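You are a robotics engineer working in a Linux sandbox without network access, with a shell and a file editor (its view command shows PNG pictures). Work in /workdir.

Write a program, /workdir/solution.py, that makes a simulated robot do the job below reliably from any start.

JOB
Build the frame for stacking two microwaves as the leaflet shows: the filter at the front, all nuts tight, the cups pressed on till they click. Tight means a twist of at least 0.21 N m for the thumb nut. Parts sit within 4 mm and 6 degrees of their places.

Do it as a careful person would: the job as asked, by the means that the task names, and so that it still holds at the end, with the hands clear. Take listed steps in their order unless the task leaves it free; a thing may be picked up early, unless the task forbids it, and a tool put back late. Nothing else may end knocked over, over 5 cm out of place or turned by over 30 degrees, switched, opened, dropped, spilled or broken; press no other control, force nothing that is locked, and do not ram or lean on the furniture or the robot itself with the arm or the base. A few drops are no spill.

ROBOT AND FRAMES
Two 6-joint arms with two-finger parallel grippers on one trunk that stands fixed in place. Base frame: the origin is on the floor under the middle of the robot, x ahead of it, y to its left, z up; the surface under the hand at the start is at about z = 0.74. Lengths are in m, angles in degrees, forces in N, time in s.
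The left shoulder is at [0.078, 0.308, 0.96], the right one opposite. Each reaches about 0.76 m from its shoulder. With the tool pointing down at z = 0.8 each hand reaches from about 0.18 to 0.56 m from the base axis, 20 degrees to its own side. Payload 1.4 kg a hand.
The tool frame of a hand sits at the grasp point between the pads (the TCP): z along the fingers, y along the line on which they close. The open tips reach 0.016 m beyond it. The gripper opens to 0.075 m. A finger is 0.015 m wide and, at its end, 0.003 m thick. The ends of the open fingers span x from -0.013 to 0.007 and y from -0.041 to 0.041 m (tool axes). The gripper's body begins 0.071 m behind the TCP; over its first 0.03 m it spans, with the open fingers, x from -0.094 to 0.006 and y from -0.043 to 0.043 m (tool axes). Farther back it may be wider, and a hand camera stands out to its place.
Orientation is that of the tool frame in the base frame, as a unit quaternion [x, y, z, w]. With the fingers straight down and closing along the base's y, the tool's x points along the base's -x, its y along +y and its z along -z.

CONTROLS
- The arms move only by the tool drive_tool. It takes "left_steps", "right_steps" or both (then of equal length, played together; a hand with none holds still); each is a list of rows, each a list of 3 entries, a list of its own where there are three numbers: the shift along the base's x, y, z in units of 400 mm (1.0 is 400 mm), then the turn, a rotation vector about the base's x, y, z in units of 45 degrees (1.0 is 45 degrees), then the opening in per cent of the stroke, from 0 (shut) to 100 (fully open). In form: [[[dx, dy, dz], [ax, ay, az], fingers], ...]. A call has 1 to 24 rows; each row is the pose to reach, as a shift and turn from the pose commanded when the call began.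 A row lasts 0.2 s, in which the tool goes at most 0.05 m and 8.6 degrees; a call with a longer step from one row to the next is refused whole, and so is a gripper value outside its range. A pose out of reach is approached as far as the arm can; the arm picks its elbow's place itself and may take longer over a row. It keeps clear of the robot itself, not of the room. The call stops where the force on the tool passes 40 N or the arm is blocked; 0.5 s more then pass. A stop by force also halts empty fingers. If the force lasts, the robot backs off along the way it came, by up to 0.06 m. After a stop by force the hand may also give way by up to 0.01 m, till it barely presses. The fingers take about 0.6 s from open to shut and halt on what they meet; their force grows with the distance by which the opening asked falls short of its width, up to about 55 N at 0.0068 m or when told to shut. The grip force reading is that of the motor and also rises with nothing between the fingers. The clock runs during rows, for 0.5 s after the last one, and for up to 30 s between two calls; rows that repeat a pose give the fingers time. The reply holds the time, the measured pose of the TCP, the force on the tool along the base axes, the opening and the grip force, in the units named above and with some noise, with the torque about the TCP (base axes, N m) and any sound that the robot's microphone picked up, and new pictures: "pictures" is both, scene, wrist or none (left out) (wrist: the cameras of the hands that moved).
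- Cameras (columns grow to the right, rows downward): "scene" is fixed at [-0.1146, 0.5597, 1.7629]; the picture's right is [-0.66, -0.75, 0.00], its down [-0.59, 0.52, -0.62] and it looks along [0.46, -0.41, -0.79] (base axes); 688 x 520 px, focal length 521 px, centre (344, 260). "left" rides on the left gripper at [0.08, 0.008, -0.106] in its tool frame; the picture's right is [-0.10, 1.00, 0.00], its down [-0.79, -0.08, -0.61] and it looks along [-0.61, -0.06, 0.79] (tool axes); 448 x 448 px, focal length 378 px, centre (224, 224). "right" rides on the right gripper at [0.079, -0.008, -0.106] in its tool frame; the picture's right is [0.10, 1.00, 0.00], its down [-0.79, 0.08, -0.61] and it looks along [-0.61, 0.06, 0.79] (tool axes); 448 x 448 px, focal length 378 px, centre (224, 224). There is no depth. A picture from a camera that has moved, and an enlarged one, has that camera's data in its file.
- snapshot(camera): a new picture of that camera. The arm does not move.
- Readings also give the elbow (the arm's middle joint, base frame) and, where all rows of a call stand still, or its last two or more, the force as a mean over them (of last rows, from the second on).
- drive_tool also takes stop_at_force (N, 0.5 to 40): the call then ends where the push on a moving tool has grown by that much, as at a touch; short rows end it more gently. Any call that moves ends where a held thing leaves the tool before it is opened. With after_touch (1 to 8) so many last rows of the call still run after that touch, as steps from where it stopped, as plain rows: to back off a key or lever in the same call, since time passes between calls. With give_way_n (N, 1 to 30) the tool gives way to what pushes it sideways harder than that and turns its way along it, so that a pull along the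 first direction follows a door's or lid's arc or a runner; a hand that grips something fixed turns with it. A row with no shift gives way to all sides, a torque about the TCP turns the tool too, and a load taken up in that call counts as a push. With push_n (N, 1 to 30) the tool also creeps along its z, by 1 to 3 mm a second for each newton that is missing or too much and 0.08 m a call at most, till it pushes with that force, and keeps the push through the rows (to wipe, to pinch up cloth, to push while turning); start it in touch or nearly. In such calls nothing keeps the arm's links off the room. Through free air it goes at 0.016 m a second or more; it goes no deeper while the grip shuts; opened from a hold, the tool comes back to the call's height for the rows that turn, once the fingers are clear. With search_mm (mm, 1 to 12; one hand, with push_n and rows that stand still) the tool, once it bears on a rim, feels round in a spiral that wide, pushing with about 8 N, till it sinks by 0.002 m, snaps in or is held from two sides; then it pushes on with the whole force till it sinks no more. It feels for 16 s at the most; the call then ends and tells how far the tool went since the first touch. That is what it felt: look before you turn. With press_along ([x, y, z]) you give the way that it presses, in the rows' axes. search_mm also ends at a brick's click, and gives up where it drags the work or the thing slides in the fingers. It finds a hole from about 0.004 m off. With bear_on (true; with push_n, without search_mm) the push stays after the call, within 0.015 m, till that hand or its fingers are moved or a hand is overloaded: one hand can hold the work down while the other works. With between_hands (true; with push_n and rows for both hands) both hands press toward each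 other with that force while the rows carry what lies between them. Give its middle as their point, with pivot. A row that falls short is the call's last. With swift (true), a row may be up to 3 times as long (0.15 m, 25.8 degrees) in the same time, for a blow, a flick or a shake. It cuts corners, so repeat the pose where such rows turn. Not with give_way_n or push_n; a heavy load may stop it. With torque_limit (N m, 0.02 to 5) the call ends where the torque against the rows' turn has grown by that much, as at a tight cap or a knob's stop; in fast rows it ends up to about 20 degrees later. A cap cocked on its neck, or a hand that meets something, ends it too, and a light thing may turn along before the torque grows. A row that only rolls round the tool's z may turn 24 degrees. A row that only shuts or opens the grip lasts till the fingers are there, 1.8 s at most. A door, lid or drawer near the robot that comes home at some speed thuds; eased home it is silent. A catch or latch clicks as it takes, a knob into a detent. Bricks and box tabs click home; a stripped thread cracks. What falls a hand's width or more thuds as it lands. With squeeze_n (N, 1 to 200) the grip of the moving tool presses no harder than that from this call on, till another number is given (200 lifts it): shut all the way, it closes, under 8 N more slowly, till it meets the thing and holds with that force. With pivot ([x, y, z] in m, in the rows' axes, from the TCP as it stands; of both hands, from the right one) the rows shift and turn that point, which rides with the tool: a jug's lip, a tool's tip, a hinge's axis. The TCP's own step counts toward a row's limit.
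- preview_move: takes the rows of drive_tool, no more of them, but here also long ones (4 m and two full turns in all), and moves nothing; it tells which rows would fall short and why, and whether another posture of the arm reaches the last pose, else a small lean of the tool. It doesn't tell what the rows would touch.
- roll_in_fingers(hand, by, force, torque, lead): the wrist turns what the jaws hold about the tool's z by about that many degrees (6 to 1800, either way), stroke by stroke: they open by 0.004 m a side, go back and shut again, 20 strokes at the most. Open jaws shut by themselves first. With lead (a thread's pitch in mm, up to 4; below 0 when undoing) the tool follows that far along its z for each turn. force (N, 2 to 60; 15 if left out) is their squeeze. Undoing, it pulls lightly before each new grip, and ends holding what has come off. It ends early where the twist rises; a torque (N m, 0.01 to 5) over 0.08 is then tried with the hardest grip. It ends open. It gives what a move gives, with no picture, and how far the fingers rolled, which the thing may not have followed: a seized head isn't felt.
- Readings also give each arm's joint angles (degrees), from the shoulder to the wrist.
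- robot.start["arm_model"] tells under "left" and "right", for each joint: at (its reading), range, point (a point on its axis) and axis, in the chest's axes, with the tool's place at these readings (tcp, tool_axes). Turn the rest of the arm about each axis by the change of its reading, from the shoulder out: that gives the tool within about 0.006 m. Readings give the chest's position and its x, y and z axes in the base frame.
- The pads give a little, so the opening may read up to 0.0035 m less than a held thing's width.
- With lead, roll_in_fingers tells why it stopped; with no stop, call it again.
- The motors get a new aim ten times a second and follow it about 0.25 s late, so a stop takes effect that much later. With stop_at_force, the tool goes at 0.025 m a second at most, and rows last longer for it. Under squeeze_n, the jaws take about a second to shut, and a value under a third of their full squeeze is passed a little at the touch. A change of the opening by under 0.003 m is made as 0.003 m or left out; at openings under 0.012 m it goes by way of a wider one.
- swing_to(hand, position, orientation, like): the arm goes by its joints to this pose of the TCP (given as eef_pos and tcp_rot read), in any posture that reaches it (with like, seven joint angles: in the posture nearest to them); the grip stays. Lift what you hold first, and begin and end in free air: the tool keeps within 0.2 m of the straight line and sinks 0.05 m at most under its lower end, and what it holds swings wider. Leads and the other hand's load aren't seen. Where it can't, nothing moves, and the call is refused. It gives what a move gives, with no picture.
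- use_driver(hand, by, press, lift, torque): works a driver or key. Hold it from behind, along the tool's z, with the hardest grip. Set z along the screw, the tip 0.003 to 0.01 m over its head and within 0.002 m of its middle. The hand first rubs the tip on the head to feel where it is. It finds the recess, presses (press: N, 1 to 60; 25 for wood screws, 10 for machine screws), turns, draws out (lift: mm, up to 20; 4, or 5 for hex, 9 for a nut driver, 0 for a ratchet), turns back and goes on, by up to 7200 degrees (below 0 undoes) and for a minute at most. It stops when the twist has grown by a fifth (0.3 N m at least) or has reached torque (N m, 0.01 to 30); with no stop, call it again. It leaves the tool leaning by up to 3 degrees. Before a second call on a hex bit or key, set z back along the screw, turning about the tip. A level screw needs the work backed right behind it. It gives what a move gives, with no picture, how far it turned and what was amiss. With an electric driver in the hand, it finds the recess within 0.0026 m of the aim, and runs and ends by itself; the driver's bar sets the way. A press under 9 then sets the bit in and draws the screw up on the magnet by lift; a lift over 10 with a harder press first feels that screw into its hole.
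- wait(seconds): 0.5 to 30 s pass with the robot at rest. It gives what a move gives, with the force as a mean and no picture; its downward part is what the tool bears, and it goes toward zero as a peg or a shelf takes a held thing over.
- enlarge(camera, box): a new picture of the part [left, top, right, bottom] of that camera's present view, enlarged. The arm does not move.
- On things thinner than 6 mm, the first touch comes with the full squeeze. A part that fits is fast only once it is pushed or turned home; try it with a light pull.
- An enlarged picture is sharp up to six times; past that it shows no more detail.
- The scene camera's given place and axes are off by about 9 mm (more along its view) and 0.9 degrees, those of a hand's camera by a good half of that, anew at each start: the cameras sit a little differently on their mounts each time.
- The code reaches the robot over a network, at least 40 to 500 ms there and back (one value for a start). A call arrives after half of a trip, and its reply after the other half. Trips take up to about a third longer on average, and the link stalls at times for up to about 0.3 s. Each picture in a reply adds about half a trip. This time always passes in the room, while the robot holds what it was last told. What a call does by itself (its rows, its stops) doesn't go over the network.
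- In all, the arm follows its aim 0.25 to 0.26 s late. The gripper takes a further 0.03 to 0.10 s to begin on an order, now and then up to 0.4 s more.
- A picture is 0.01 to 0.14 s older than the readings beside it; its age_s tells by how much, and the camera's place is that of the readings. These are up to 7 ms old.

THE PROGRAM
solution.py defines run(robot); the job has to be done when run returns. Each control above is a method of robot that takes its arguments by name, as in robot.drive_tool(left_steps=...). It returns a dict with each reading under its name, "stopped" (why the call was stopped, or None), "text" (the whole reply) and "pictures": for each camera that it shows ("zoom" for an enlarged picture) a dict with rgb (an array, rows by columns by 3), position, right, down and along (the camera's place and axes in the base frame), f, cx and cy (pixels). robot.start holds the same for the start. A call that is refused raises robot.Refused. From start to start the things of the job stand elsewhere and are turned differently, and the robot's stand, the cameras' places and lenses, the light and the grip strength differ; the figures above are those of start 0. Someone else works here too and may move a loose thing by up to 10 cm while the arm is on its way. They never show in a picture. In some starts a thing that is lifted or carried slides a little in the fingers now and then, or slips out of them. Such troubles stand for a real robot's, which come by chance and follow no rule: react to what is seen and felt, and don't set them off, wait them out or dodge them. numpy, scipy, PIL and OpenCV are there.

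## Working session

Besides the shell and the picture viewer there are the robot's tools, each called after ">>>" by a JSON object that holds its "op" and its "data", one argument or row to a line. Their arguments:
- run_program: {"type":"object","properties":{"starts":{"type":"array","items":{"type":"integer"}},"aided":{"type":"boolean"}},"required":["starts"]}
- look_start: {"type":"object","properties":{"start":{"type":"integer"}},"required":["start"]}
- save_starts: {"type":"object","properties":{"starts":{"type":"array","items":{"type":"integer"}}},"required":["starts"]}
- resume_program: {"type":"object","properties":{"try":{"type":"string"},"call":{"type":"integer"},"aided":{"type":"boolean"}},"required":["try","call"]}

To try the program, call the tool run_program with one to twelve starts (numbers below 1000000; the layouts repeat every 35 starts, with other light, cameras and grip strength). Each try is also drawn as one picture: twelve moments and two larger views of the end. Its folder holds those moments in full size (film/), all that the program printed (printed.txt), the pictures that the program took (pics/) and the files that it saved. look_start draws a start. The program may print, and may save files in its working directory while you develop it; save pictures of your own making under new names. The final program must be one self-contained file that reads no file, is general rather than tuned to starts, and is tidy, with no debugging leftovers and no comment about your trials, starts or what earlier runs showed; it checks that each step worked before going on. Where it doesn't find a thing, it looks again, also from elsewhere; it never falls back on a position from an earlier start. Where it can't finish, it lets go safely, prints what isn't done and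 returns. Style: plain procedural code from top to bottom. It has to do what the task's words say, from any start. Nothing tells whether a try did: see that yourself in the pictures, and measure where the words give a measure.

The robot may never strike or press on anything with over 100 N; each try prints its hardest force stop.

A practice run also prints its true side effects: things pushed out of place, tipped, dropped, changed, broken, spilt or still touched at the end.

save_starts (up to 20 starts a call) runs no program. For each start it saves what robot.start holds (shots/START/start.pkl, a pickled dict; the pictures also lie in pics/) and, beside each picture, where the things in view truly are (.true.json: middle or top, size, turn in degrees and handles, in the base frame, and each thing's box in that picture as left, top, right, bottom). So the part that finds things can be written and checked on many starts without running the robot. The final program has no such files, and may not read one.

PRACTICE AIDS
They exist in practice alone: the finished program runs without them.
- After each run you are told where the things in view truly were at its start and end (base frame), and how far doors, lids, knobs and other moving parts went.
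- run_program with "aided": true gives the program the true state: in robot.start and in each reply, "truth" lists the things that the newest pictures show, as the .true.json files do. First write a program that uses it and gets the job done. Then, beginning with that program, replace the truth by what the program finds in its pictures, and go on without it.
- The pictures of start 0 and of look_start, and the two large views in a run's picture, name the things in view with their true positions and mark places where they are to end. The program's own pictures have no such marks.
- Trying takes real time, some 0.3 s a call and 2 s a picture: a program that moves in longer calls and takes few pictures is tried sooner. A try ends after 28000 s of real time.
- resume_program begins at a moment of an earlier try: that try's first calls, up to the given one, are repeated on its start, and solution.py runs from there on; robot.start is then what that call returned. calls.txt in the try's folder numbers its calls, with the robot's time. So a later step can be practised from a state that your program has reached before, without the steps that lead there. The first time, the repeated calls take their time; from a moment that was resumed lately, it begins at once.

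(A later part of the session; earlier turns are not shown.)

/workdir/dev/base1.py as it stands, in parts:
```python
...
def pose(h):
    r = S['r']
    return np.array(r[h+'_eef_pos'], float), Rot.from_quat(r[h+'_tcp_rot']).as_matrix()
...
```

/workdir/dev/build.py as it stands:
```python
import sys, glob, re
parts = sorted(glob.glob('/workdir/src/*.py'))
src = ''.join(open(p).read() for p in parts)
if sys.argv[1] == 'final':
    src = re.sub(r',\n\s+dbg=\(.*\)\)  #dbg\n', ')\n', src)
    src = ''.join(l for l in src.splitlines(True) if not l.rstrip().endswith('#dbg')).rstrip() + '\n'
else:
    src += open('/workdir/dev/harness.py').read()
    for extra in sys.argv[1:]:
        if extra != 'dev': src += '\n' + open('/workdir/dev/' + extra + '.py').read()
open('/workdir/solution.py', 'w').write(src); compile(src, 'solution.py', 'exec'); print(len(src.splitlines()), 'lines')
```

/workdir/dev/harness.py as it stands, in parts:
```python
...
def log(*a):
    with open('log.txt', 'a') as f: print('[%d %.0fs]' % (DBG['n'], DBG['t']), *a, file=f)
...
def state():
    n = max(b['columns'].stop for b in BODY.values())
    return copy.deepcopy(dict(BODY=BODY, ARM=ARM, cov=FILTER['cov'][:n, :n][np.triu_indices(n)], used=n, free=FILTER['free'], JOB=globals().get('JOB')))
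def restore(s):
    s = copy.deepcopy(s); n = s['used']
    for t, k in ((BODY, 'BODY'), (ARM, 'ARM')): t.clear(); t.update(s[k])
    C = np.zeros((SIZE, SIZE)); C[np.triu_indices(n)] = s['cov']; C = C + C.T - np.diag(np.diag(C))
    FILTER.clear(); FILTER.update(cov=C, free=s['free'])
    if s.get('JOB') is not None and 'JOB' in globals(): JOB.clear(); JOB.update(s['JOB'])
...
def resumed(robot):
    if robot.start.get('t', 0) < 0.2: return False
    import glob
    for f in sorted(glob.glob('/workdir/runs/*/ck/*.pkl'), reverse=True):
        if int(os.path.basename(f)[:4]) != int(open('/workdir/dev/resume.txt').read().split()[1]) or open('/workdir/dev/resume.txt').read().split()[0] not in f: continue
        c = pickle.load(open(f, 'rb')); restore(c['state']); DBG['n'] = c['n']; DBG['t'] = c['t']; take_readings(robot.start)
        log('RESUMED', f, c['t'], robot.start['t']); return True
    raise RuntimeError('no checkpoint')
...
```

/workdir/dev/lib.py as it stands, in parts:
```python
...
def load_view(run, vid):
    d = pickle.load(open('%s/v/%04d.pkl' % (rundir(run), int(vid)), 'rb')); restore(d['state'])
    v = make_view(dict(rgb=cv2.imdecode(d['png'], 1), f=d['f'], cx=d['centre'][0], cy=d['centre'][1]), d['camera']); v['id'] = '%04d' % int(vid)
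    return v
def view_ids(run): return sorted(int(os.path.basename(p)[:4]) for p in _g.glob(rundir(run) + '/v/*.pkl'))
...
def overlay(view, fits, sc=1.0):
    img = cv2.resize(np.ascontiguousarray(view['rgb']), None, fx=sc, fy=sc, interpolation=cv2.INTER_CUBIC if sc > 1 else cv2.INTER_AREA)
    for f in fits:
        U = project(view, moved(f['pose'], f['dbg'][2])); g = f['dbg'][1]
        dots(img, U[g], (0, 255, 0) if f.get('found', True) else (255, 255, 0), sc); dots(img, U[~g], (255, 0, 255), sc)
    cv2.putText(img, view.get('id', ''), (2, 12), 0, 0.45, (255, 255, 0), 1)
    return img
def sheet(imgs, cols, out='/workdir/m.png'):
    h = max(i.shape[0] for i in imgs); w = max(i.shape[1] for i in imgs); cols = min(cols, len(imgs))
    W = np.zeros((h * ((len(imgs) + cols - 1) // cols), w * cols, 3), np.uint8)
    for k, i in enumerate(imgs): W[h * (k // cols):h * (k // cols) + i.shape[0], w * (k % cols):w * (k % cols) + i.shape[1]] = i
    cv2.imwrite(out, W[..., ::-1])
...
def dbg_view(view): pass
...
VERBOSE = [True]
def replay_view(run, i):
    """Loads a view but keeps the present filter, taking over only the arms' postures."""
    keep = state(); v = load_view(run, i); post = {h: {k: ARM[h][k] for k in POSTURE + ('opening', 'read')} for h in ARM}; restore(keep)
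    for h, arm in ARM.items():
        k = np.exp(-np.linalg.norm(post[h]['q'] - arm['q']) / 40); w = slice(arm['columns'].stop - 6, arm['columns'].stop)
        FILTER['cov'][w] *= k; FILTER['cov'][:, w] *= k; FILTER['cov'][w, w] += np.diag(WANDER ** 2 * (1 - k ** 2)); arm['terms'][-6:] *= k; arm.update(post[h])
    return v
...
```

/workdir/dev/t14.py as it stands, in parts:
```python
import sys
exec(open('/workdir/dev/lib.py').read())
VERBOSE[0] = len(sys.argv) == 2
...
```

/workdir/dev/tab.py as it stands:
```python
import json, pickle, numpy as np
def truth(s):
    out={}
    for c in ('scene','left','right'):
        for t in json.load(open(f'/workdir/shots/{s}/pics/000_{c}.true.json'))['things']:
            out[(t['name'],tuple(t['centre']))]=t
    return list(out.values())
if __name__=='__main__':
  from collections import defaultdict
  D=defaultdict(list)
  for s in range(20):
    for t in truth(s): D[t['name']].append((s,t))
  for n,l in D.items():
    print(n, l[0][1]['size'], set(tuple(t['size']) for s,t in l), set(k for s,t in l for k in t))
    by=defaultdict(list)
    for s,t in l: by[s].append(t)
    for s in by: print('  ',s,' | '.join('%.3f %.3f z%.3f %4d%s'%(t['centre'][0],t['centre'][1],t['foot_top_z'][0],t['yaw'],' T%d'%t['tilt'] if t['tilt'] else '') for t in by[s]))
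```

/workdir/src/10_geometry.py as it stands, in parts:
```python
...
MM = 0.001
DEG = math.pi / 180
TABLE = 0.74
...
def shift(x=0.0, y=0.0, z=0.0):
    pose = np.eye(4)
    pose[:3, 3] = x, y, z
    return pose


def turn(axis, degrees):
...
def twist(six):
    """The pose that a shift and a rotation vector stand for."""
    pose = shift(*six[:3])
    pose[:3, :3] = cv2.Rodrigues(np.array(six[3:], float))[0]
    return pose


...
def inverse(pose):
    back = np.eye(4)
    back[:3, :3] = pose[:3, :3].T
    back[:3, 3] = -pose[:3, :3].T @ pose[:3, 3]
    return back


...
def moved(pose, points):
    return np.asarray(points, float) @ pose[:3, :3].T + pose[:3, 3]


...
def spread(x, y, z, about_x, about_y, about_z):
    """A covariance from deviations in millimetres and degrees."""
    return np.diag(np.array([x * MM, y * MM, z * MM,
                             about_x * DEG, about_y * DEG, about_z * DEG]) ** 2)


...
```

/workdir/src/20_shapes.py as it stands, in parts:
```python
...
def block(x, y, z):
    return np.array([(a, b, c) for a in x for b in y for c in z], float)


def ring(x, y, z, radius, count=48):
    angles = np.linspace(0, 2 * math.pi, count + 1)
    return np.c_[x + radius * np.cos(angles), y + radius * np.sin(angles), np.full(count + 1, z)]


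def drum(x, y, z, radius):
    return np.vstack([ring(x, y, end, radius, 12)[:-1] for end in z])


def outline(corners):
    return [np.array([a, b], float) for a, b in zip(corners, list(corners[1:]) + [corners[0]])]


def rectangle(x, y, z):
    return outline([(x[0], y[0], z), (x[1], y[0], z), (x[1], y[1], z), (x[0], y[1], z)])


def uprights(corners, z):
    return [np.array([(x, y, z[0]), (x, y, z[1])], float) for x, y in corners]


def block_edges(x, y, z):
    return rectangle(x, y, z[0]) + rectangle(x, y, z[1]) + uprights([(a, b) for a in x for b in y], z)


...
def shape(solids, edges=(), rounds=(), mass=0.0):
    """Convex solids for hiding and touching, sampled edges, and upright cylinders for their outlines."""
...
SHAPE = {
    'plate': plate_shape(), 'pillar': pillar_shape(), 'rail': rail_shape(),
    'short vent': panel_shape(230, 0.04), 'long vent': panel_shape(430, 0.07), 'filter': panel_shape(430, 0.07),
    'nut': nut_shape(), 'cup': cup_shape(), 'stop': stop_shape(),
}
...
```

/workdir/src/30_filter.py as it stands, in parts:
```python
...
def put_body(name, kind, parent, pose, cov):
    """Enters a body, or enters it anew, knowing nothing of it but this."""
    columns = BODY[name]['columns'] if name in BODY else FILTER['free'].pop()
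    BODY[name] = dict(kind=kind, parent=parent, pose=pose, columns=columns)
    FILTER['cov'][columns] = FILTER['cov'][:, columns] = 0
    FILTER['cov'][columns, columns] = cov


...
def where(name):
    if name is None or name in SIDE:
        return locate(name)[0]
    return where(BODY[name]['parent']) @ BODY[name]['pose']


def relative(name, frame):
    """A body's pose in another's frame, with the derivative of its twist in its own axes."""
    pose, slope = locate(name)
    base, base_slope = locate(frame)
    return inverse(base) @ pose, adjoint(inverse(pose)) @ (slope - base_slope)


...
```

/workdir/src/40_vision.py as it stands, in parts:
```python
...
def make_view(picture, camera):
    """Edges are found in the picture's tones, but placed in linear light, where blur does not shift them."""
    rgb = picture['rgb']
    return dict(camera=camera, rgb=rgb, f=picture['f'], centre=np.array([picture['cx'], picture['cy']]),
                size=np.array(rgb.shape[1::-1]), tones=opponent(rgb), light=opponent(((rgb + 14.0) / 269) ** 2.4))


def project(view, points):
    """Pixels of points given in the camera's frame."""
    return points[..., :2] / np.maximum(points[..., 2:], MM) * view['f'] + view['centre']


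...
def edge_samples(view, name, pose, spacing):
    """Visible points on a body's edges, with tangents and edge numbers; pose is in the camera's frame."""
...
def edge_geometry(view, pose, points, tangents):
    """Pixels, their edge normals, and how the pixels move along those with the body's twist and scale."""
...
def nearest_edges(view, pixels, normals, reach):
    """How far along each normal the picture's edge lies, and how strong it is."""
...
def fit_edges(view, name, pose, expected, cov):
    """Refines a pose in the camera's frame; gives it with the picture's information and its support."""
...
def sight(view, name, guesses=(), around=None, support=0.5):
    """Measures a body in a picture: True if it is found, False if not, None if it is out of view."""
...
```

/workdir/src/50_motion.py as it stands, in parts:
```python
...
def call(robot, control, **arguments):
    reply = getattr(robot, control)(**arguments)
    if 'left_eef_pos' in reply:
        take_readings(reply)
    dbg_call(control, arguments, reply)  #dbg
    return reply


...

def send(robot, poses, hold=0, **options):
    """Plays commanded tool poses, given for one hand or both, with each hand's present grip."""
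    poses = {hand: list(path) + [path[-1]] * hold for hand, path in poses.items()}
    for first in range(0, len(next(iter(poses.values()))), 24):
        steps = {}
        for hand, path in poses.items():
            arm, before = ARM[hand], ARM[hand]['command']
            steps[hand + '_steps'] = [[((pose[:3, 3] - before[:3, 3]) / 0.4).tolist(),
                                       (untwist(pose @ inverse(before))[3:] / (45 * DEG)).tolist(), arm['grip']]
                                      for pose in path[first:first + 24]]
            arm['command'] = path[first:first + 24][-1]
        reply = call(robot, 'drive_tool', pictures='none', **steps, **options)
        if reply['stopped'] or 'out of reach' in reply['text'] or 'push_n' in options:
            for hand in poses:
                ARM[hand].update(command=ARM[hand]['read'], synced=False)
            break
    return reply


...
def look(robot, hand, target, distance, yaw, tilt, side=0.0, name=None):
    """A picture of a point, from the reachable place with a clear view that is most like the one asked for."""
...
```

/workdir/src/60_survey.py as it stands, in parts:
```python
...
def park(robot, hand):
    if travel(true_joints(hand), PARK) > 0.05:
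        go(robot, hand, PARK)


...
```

View /workdir/m.png

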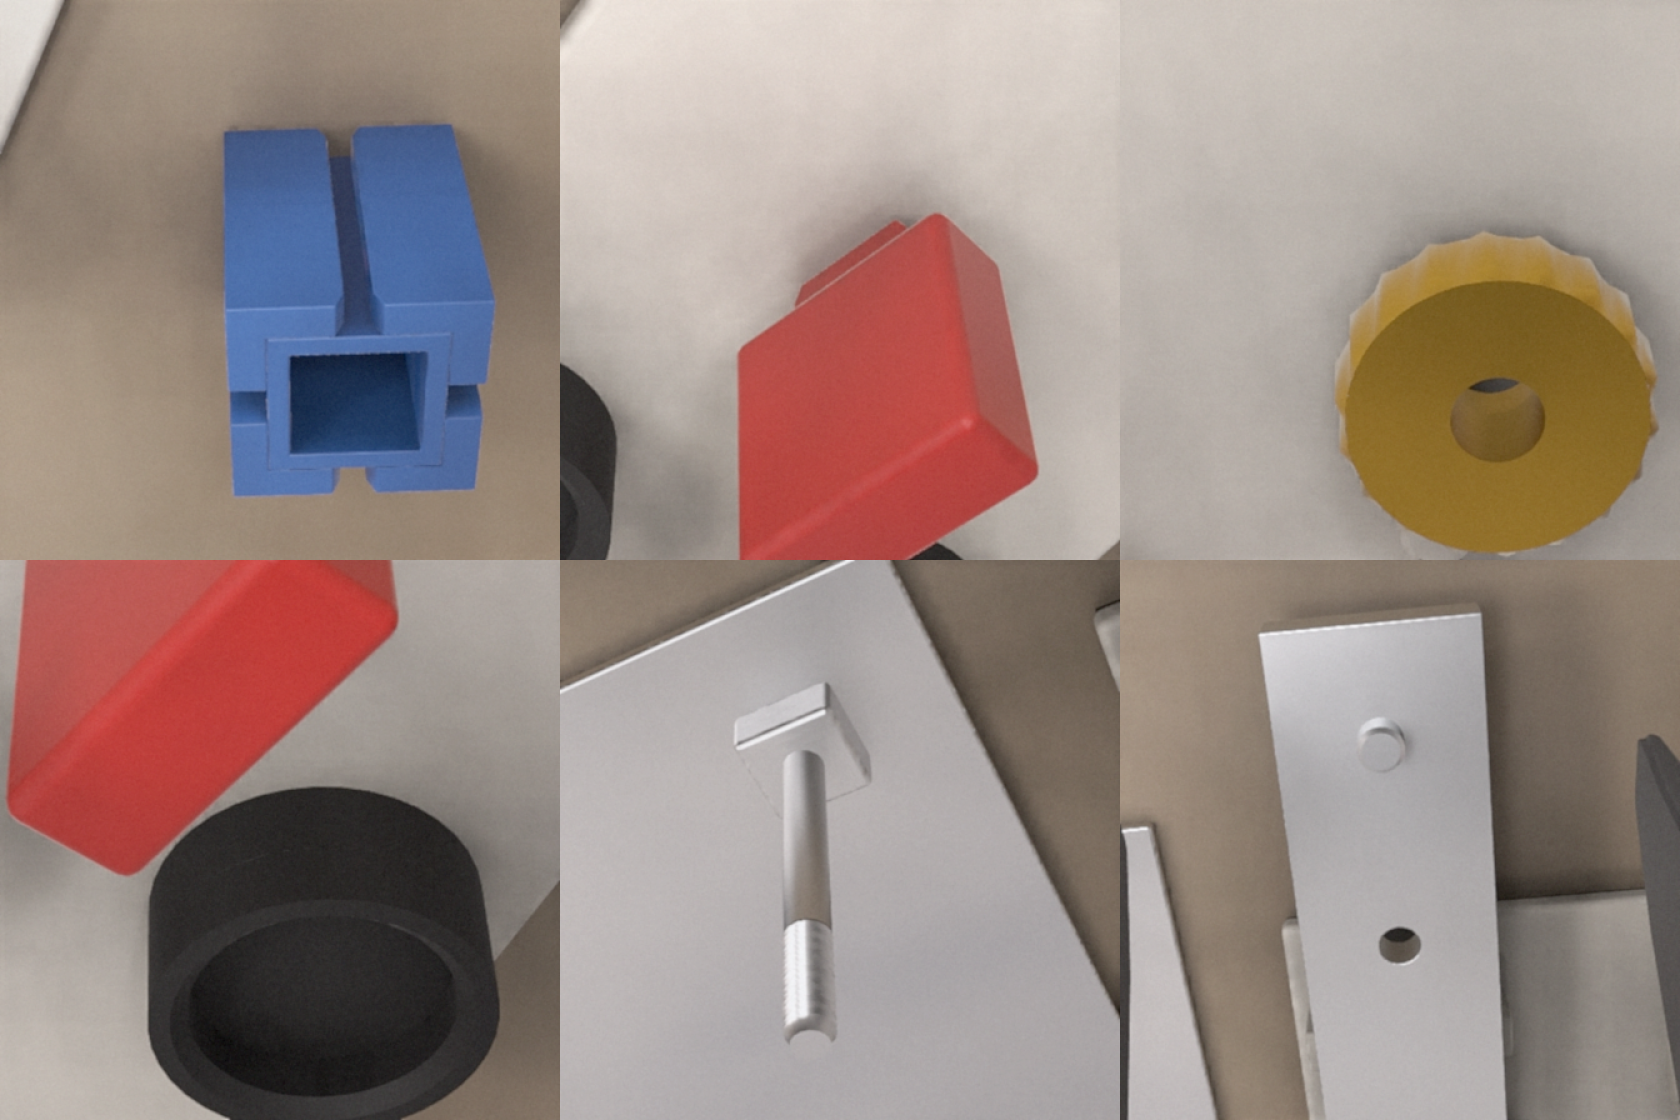

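```bash
cd /workdir; python3 - <<'E'
p='/workdir/src/50_motion.py'; s=open(p).read()
s=s.replace('''def send(robot, poses''','''def enlarged(robot, view, point, radius):
    """A new, sharper picture of the part of a view that lies within a radius of a point of the room."""
    seen = moved(inverse(where(view['camera'])), point)
    half = int(np.clip(radius * view['f'] / max(seen[2], MM), 40, view['size'].min() / 2))
    left, top = (int(value) for value in np.clip(project(view, seen) - half, 0, view['size'] - 2 * half))
    reply = call(robot, 'enlarge', camera=view['camera'].split()[0], box=[left, top, left + 2 * half, top + 2 * half])
    return make_view(reply['pictures']['zoom'], view['camera'])


def send(robot, poses''')
open(p,'w').write(s)
E
cat > dev/e7.py <<'E'
def run(robot):
    resumed(robot); hand = 'left'; park(robot, 'right')
    P = where('plate'); W = P @ inverse(shift(0.495, 0.01, TABLE) @ turn(2, 1))
    for tag, p, r, views in (('nut', (0.318, 0.565, 0.755), 0.025, ((45, -20), (45, 15), (45, 45))), ('cup', (0.502, 0.556, 0.757), 0.03, ((60, -10), (60, 20), (70, 45))),
            ('stop', (0.444, 0.512, 0.772), 0.035, ((0, 0), (-13, 40), (77, 35))), ('pillar', (0.485, 0.642, 0.765), 0.04, ((30, -10), (60, 30))),
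            ('vent', (0.42, 0.4, 0.772), 0.06, ((90, 0), (90, 30), (30, -15))), ('vent', (0.56, 0.4, 0.772), 0.06, ((80, 25),)), ('long', (0.713, 0.15, 0.772), 0.08, ((-10, 10), (-10, 35))),
            ('filter', (0.273, 0.17, 0.772), 0.08, ((-110, 10), (-100, -15))), ('rail', (0.67, 0.325, 0.77), 0.07, ((0, 0), (40, 25))), ('rail', (0.33, 0.325, 0.77), 0.07, ((0, -25), (70, 20)))):
        t = moved(W, p)
        for yaw, tilt in views:
            v = look(robot, hand, t, 0.2, yaw, tilt)
            if v:
                dbg_view(v); z = enlarged(robot, v, t, r); dbg_view(z); log(tag, v['id'], z['id'], z['f'], z['centre'], t)
E
echo "016_start0 59" > dev/resume.txt; python3 dev/build.py e7
```

```text
1258 lines
```

>>> {"op": "resume_program", "data": {
  "try": "016_start0",
  "call": 59
}}

```text
start 0: the program ran to its end; ended at 166 s after 93 calls; force stops 0; side effects: none; picture: runs/018_start0/film.png
truly, at the start (base frame, m): stacking plate middle [0.495, 0.01, 0.781], turned -89.0 degrees; air filter middle [0.263, 0.022, 0.772], turned -94.0 degrees; short vent panel middle [0.488, 0.4, 0.772], turned 0.0 degrees; top rail middle [0.497, 0.325, 0.768], turned -90.0 degrees; rear stop middle [0.444, 0.512, 0.772], turned -13.0 degrees; corner pillar middle [0.485, 0.642, 0.765], turned 26.0 degrees; corner pillar middle [0.642, 0.497, 0.765], turned -77.0 degrees; long vent panel middle [0.706, -0.015, 0.772], turned -93.0 degrees; short vent panel middle [0.506, -0.382, 0.772], turned -2.0 degrees; top rail middle [0.518, -0.307, 0.768], turned -92.0 degrees; rear stop middle [0.259, -0.616, 0.764], turned -58.0 degrees; corner pillar middle [0.284, -0.382, 0.765], turned 95.0 degrees; corner pillar middle [0.461, -0.655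, 0.765], turned 165.0 degrees; thumb nut middle [0.318, 0.565, 0.755], turned -48.0 degrees; foot cup middle [0.502, 0.556, 0.757], turned -90.0 degrees; thumb nut middle [0.394, 0.549, 0.755], turned 10.0 degrees
truly, at the end (base frame, m): stacking plate middle [0.495, 0.01, 0.781], turned -89.0 degrees; air filter middle [0.263, 0.022, 0.772], turned -94.0 degrees; short vent panel middle [0.488, 0.4, 0.772], turned 0.0 degrees; top rail middle [0.497, 0.325, 0.768], turned -90.0 degrees; rear stop middle [0.437, 0.484, 0.755], turned -13.0 degrees; corner pillar middle [0.485, 0.642, 0.765], turned 26.0 degrees; corner pillar middle [0.642, 0.497, 0.765], turned -77.0 degrees; long vent panel middle [0.706, -0.015, 0.772], turned -93.0 degrees; short vent panel middle [0.506, -0.382, 0.772], turned -2.0 degrees; top rail middle [0.518, -0.307, 0.768], turned -92.0 degrees; rear stop middle [0.259, -0.616, 0.764], turned -58.0 degrees; corner pillar middle [0.284, -0.382, 0.765], turned 95.0 degrees; corner pillar middle [0.461, -0.655, 0.765], turned 165.0 degrees; thumb nut middle [0.318, 0.565, 0.755], turned -48.0 degrees; foot cup middle [0.502, 0.556, 0.757], turned -90.0 degrees; thumb nut middle [0.394, 0.549, 0.755], turned 10.0 degrees
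```

```bash
cd /workdir; cut -d']' -f2- runs/018_start0/log.txt | cut -c1-60 | tr '\n' ';'; python3 - <<'E'
exec(open('/workdir/dev/lib.py').read())
ids=view_ids('018')[1::2]
ims=[]
for i in ids:
    v=load_view('018',i); im=cv2.resize((255*(v['rgb']/255.)**0.8).astype(np.uint8),(310,310),interpolation=cv2.INTER_AREA); cv2.putText(im,str(i),(2,12),0,0.45,(255,255,0)); ims.append(im)
sheet(ims,6)
E
```

```text
 RESUMED /workdir/runs/016_start0/ck/0059_calibrated.pkl 78.; nut 0063 0064 1765.6 [233.3 555.3] [0.3013 0.566  0.755 ]; nut 0067 0068 1765.6 [233.3 564.7] [0.3013 0.566  0.755 ]; nut 0071 0072 1765.6 [238. 574.] [0.3013 0.566  0.755 ]; cup 0075 0076 1486.8 [220.1 506.9] [0.4854 0.5587 0.757 ]; cup 0079 0080 1461.2 [200.8 533. ] [0.4854 0.5587 0.757 ]; cup 0083 0084 1486.8 [212.2 506.9] [0.4854 0.5587 0.757 ]; stop 0087 0088 1264.9 [220.7 481.4] [0.4278 0.5142 0.772 ]; stop 0091 0092 1284.1 [213.8 471.8] [0.4278 0.5142 0.772 ]; stop 0095 0096 1264.9 [224.  481.4] [0.4278 0.5142 0.772 ]; pillar 0099 0100 1100.7 [232.7 456.7] [0.4676 0.6446 0.765 ; pillar 0103 0104 1100.7 [232.7 418.9] [0.4676 0.6446 0.765 ; vent 0107 0108 737.0 [239.6 356.5] [0.4049 0.402  0.772 ]; vent 0111 0112 737.0 [225.9 364.2] [0.4049 0.402  0.772 ]; vent 0115 0116 737.0 [224.  370.1] [0.4049 0.402  0.772 ]; vent 0119 0120 730.6 [235.6 357.2] [0.5448 0.4033 0.772 ]; long 0123 0124 550.3 [213.8 325.8] [0.7002 0.1548 0.772 ]; long 0127 0128 557.6 [221.1 312.4] [0.7002 0.1548 0.772 ]; filter 0131 0132 557.6 [212.2 330.1] [0.26   0.1706 0.772 ]; filter 0135 0136 550.3 [224.  325.8] [0.26   0.1706 0.772 ]; rail 0139 0140 627.8 [224.  353.4] [0.6556 0.3293 0.77  ]; rail 0143 0144 623.2 [227.3 357.4] [0.6556 0.3293 0.77  ]; rail 0147 0148 637.2 [217.3 343.6] [0.3156 0.3261 0.77  ]; rail 0151 0152 632.5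 [229. 351.] [0.3156 0.3261 0.77  ];
```

View /workdir/m.png

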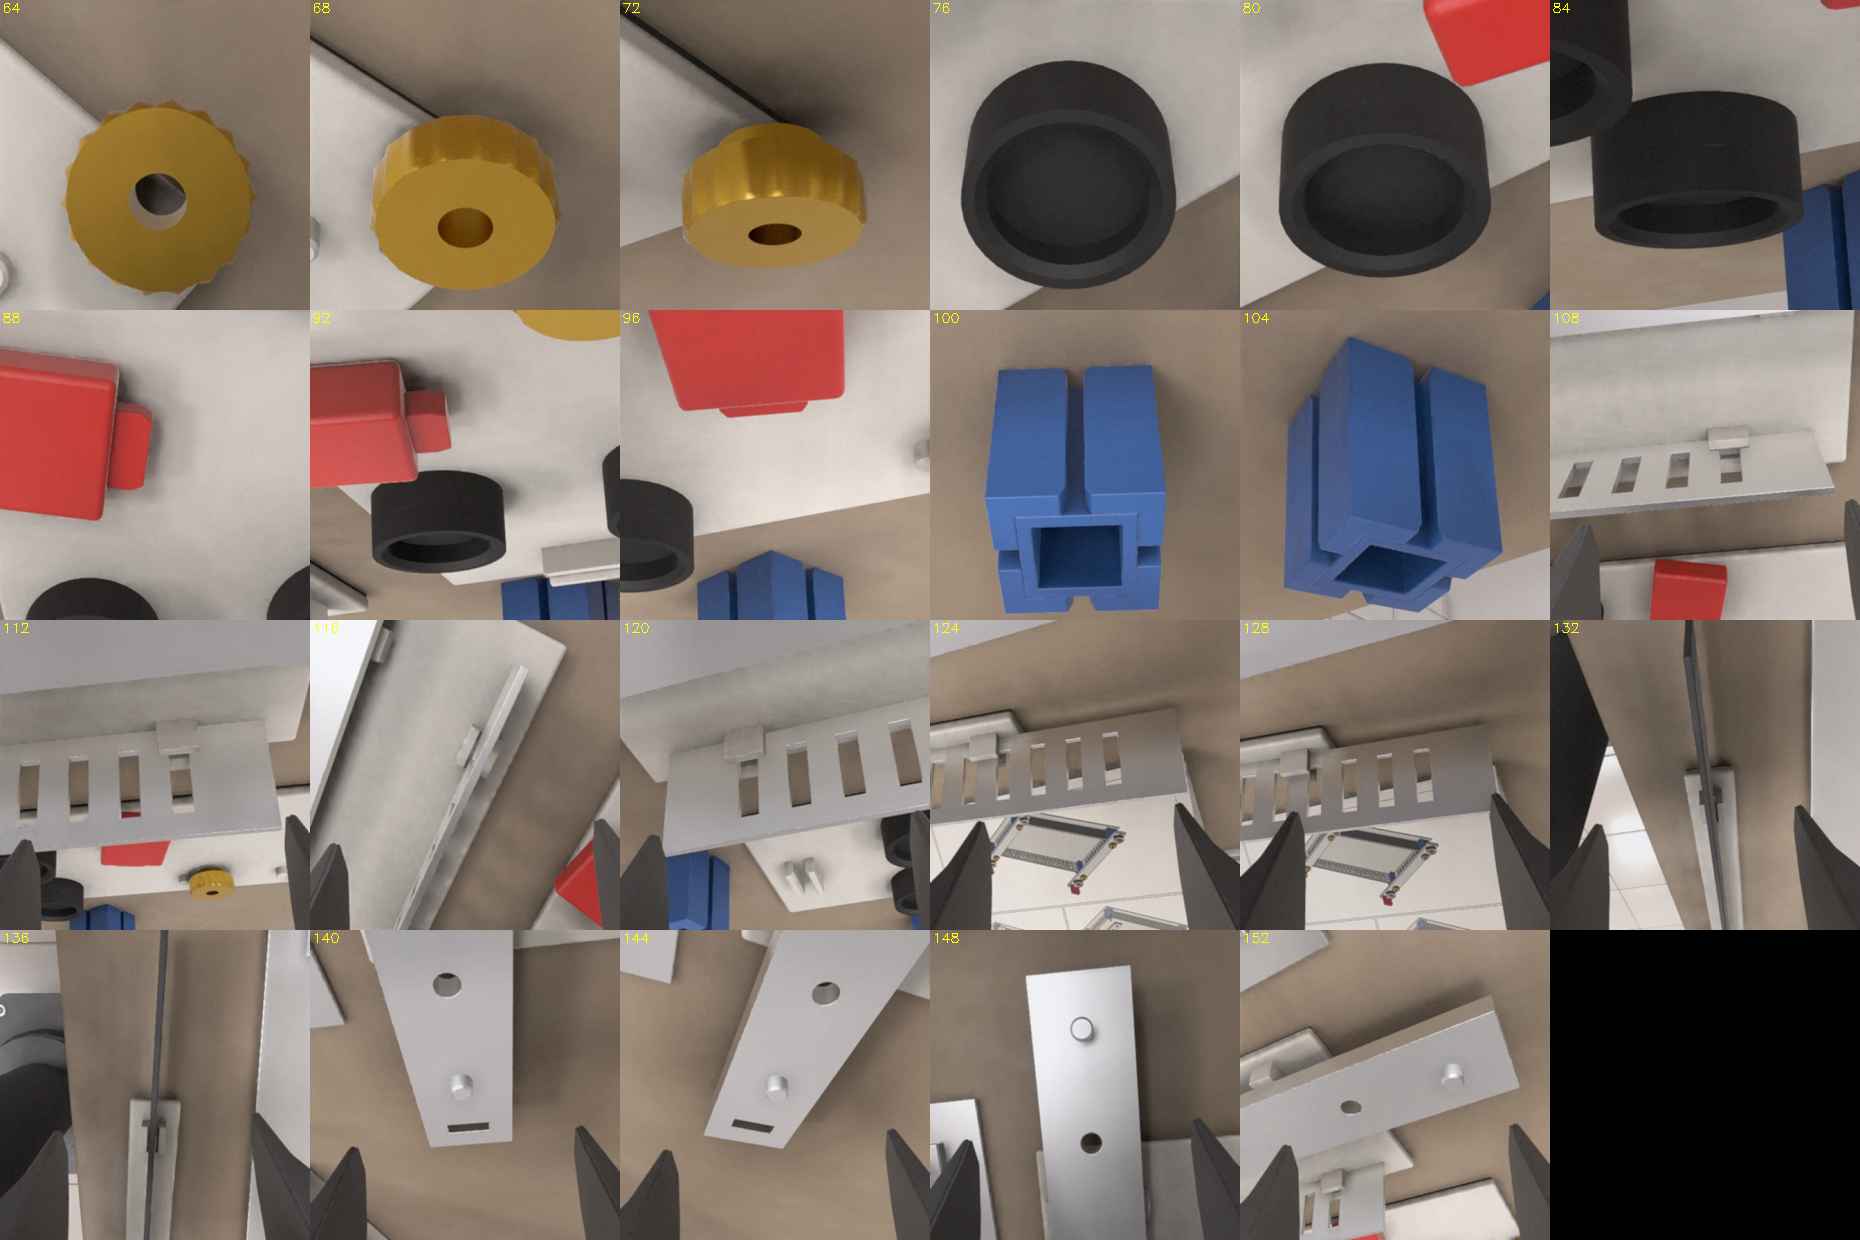

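```bash
cd /workdir; cat > dev/dims.py <<'E'
exec(open('/workdir/dev/lib.py').read())
from scipy.optimize import least_squares
from scipy.spatial import cKDTree
def fit_dims(kind, build, p0, run, ids, pose0, around, sig=1.0, sc=1.0):
    """build(**p) -> (solids, edges, rounds); per-view free pose."""
    names = list(p0); p = np.array([p0[k] for k in names], float); poses = {}; views = {}
    def setshape(p): SHAPE[kind] = shape(*build(**dict(zip(names, p))))
    setshape(p); load_view(run, ids[0]); put_body('x', kind, None, pose0, around); st = state()
    for i in ids:
        v = replay_view(run, i); ok = sight(v, 'x', support=0.3); views[i] = (v, state()); poses[i] = relative('x', v['camera'])[0]
    for it in range(6):
        setshape(p); obs = []
        for i in ids:
            v, s = views[i]; restore(s); pts, tan, gr = edge_samples(v, 'x', poses[i], 3)
            px, nm, _ = edge_geometry(v, poses[i], pts, tan); g, stg = nearest_edges(v, px, nm, [8, 6, 4, 3, 3, 3][it]); k = stg > 1.0
            obs.append((i, (px + nm * g[:, None])[k], gr[k], pts[k], nm[k]))
        def res(x):
            _, edges, rounds = build(**dict(zip(names, x[:len(p)]))); out = [(x[:len(p)] - [p0[k] for k in names]) / sig]
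            for n, (i, U, gr, pts, nm) in enumerate(obs):
                v = views[i][0]; six = x[len(p) + 6 * n:][:6] * np.r_[[MM] * 3, [DEG] * 3]; P = poses[i] @ twist(six); eye = inverse(P)[:3, 3] / MM; r = np.zeros(len(U))
                for g in np.unique(gr):
                    if g < 500: L = edges[g]
                    else:
                        x0, y0, lo, hi, rad = rounds[(g - 500) // 2]; a = math.atan2(eye[1] - y0, eye[0] - x0) + (2 * (g % 2) - 1) * math.acos(min(1, rad / math.hypot(eye[0] - x0, eye[1] - y0)))
                        L = block([x0 + rad * math.cos(a)], [y0 + rad * math.sin(a)], (lo, hi))
                    k = gr == g; Q = pts[k] / MM; j = np.argmin(np.linalg.norm(Q[:, None] - (base[g] if g < 500 else L[:1]), axis=2), axis=1)
                    A, B = L[j], L[j + 1]; t = np.sum((Q - A) * (B - A), 1) / np.sum((B - A) ** 2, 1); Z = A + (B - A) * t[:, None]
                    r[k] = np.sum((project(v, moved(P, Z * MM)) - U[k]) * nm[k], 1)
                out += [r, x[len(p) + 6 * n:][:6] / 3]
            return np.concatenate(out)
        base = [(L[:-1] + L[1:]) / 2 for L in build(**dict(zip(names, p)))[1]]
        R = least_squares(res, np.r_[p, np.zeros(6 * len(ids))], loss='cauchy', f_scale=0.8, max_nfev=8); p = R.x[:len(p)]
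        for n, i in enumerate(ids): poses[i] = poses[i] @ twist(R.x[len(p) + 6 * n:][:6] * np.r_[[MM] * 3, [DEG] * 3])
    print(kind, {k: round(float(a), 2) for k, a in zip(names, p)}, 'med', np.median(np.abs(R.fun)).round(2)); setshape(p); imgs = []
    for i in ids:
        v, s = views[i]; restore(s); f = fit_edges(v, 'x', poses[i], poses[i], spread(.02, .02, .02, .02, .02, .02)); imgs.append(overlay(v, [f], sc))
        print('   ', i, (where(v['camera']) @ poses[i])[:3, 3], 'dist %.4f' % np.linalg.norm(poses[i][:3, 3]))
    return imgs
E
cat > dev/t15.py <<'E'
exec(open('/workdir/dev/dims.py').read())
VERBOSE[0]=False
def nut(hole, low, hub, knurl): return [drum(0,0,(low,7.25),knurl), drum(0,0,(-7.25,low),hub)], [ring(0,0,7.25,14),ring(0,0,7.25,hole),ring(0,0,low,knurl),ring(0,0,-7.25,hub)], [(0,0,low,6.5,knurl),(0,0,-7,low,hub)]
def cup(inner, low): return [drum(0,0,(low,9),20)], [ring(0,0,9,20),ring(0,0,low,20),ring(0,0,9,inner)], [(0,0,low,9,20)]
def pillar(h, bore, g, ch):
    edges=[]
    for quarter in range(4):
        face=[]
        for z in (-h,h): face+=[np.array(pair,float) for pair in ([(20,-20,z),(20,-ch,z)],[(20,ch,z),(20,20,z)],[(bore,-bore,z),(bore,bore,z)])]
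        face+=uprights([(20,20)],(-h,h))+uprights([(20,-g),(20,g)],(-21,21)); edges+=[moved(turn(2,90*quarter),l) for l in face]
    return [block((-20,20),(-20,20),(-h,h))],edges,[]
def vent(x0,x1,z0,z1,pitch):
    sides=(-115,115),(-1.5,1.5),(-24,24); e=block_edges(*sides)
    for k in range(-4,5):
        for y in (-1.5,1.5): e+=outline([(x0+k*pitch,y,z0),(x1+k*pitch,y,z0),(x1+k*pitch,y,z1),(x0+k*pitch,y,z1)])
    return [block(*sides)],e,[]
im=fit_dims('nut',nut,dict(hole=4.3,low=-2.75,hub=8.5,knurl=14.3),'018',[64,68,72],shift(0.3013,0.566,0.755),spread(3,3,3,2,2,2),3)
im+=fit_dims('cup',cup,dict(inner=17,low=-9),'018',[76,80],shift(0.4854,0.5587,0.757),spread(3,3,3,1,1,1),3)
im+=fit_dims('pillar',pillar,dict(h=25,bore=10.4,g=2,ch=3.3),'018',[100,104],shift(0.4676,0.6446,0.765)@turn(2,26),spread(3,3,3,1,1,3),3)
load_view('018',108); W=where('plate')@inverse(shift(0.495,0.01,TABLE)@turn(2,1))
im+=fit_dims('short vent',vent,dict(x0=-4,x1=4,z0=-14,z1=14,pitch=19),'018',[107,108,111,112,120],W@shift(.488,.4,.772),spread(2,2,2,.5,.3,.5),3)
sheet(im,4)
E
python3 dev/t15.py
```

```text
nut {'hole': 4.35, 'low': -2.21, 'hub': 7.9, 'knurl': 14.52} med 0.31
    64 [0.3033 0.5689 0.7573] dist 0.1956
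    68 [0.3023 0.5679 0.7588] dist 0.1972
    72 [0.3021 0.5671 0.7586] dist 0.2002
cup {'inner': 17.45, 'low': -8.96} med 0.14
    76 [0.4873 0.5599 0.759 ] dist 0.2002
    80 [0.4872 0.5596 0.7593] dist 0.1988
pillar {'h': 25.0, 'bore': 10.57, 'g': 2.25, 'ch': 3.3} med 0.17
    100 [0.4698 0.646  0.7666] dist 0.2024
    104 [0.4692 0.6458 0.7672] dist 0.2007
short vent {'x0': -5.83, 'x1': 2.05, 'z0': -14.71, 'z1': 14.69, 'pitch': 19.68} med 0.23
    107 [0.4738 0.4026 0.7755] dist 0.2124
    108 [0.4744 0.4019 0.7758] dist 0.2124
    111 [0.4743 0.4029 0.774 ] dist 0.2135
    112 [0.4746 0.4027 0.7743] dist 0.2134
    120 [0.4732 0.403  0.7752] dist 0.1953
```

View /workdir/m.png

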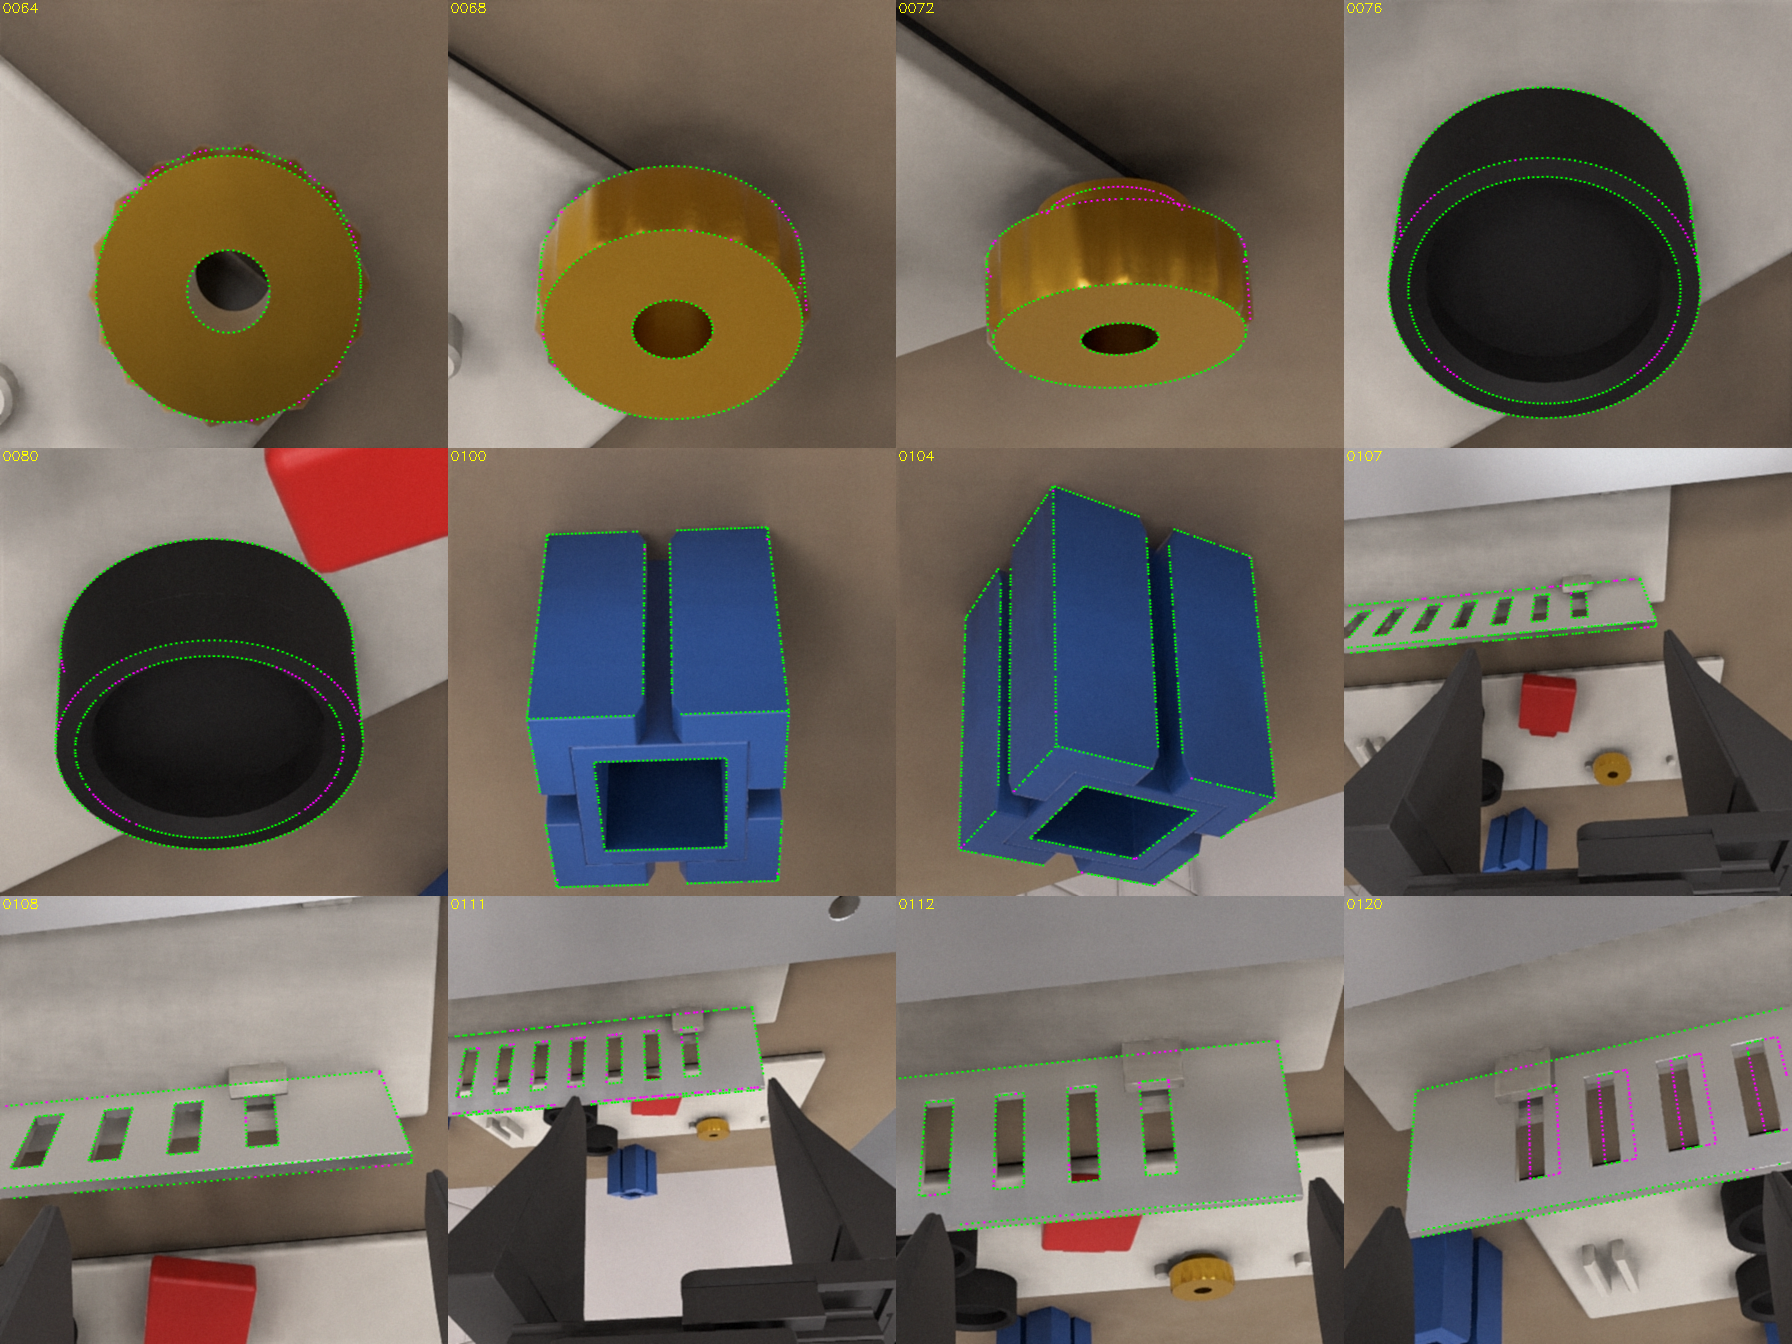

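```bash
cd /workdir; cat > dev/t15.py <<'E'
exec(open('/workdir/dev/dims.py').read())
VERBOSE[0]=False
def mk(L,N):
  def vent(w,z1,pitch,h,half):
    sides=(-half,half),(-1.5,1.5),(-h,h); e=block_edges(*sides)
    for k in range(-N,N+1):
        for y in (-1.5,1.5): e+=outline([(-w+k*pitch,y,-z1),(w+k*pitch,y,-z1),(w+k*pitch,y,z1),(-w+k*pitch,y,z1)])
    return [block(*sides)],e,[]
  return lambda **p: vent(half=L,**p)
load_view('018',108); W=where('plate')@inverse(shift(0.495,0.01,TABLE)@turn(2,1))
im=fit_dims('short vent',mk(115,4),dict(w=4,z1=15,pitch=20,h=24),'018',[107,108,111,112,119,120],W@shift(.488,.4,.772),spread(2,2,2,.5,.3,.5),3)
im+=fit_dims('long vent',mk(215,9),dict(w=4,z1=15,pitch=20,h=24),'018',[123,124],W@shift(.706,-.015,.772)@turn(2,-93),spread(2,2,2,.5,.3,.5),3)
def rail(w,hole,peg,pz,pr,s0,s1,sw,x0,x1):
    sides=(x0,x1),(-w,w),(-5,5); e=block_edges(*sides)+rectangle((s0,s1),(-sw,sw),5)
    e+=[ring(x,0,5,hole,24) for x in (-130,130)]+[ring(x,0,pz,pr,24) for x in (-peg,peg)]
    return [block(*sides)]+[drum(x,0,(5,pz),4.75) for x in (-peg,peg)],e,[]
im+=fit_dims('rail',rail,dict(w=22.5,hole=4.9,peg=180,pz=12,pr=4,s0=213.5,s1=220.5,sw=10.25,x0=-204.5,x1=232.5),'018',[140,144,148,152],W@shift(.497-.014,.325,.765),spread(2,2,2,.5,.3,.5),0.3)
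sheet(im,4)
E
python3 dev/t15.py
```

```text
short vent {'w': 4.02, 'z1': 14.79, 'pitch': 20.01, 'h': 24.2} med 0.21
    107 [0.4733 0.4032 0.7731] dist 0.2152
    108 [0.4734 0.4032 0.7731] dist 0.2152
    111 [0.4739 0.4039 0.7734] dist 0.2163
    112 [0.474  0.4038 0.7734] dist 0.2163
    119 [0.4739 0.4036 0.7733] dist 0.1977
    120 [0.4739 0.4035 0.7735] dist 0.1974
long vent {'w': 4.04, 'z1': 14.74, 'pitch': 20.0, 'h': 24.02} med 0.25
    123 [ 0.696  -0.0104  0.7708] dist 0.2824
    124 [ 0.696  -0.0103  0.771 ] dist 0.2825
rail {'w': 22.79, 'hole': 4.99, 'peg': 180.64, 'pz': 12.35, 'pr': 4.03, 's0': 213.47, 's1': 220.51, 'sw': 10.86, 'x0': -205.87, 'x1': 233.26} med 0.11
    140 [0.4713 0.3283 0.7636] dist 0.1392
    144 [0.4711 0.3296 0.7639] dist 0.1493
    148 [0.4701 0.3281 0.7632] dist 0.2625
    152 [0.4712 0.3299 0.764 ] dist 0.2920
```

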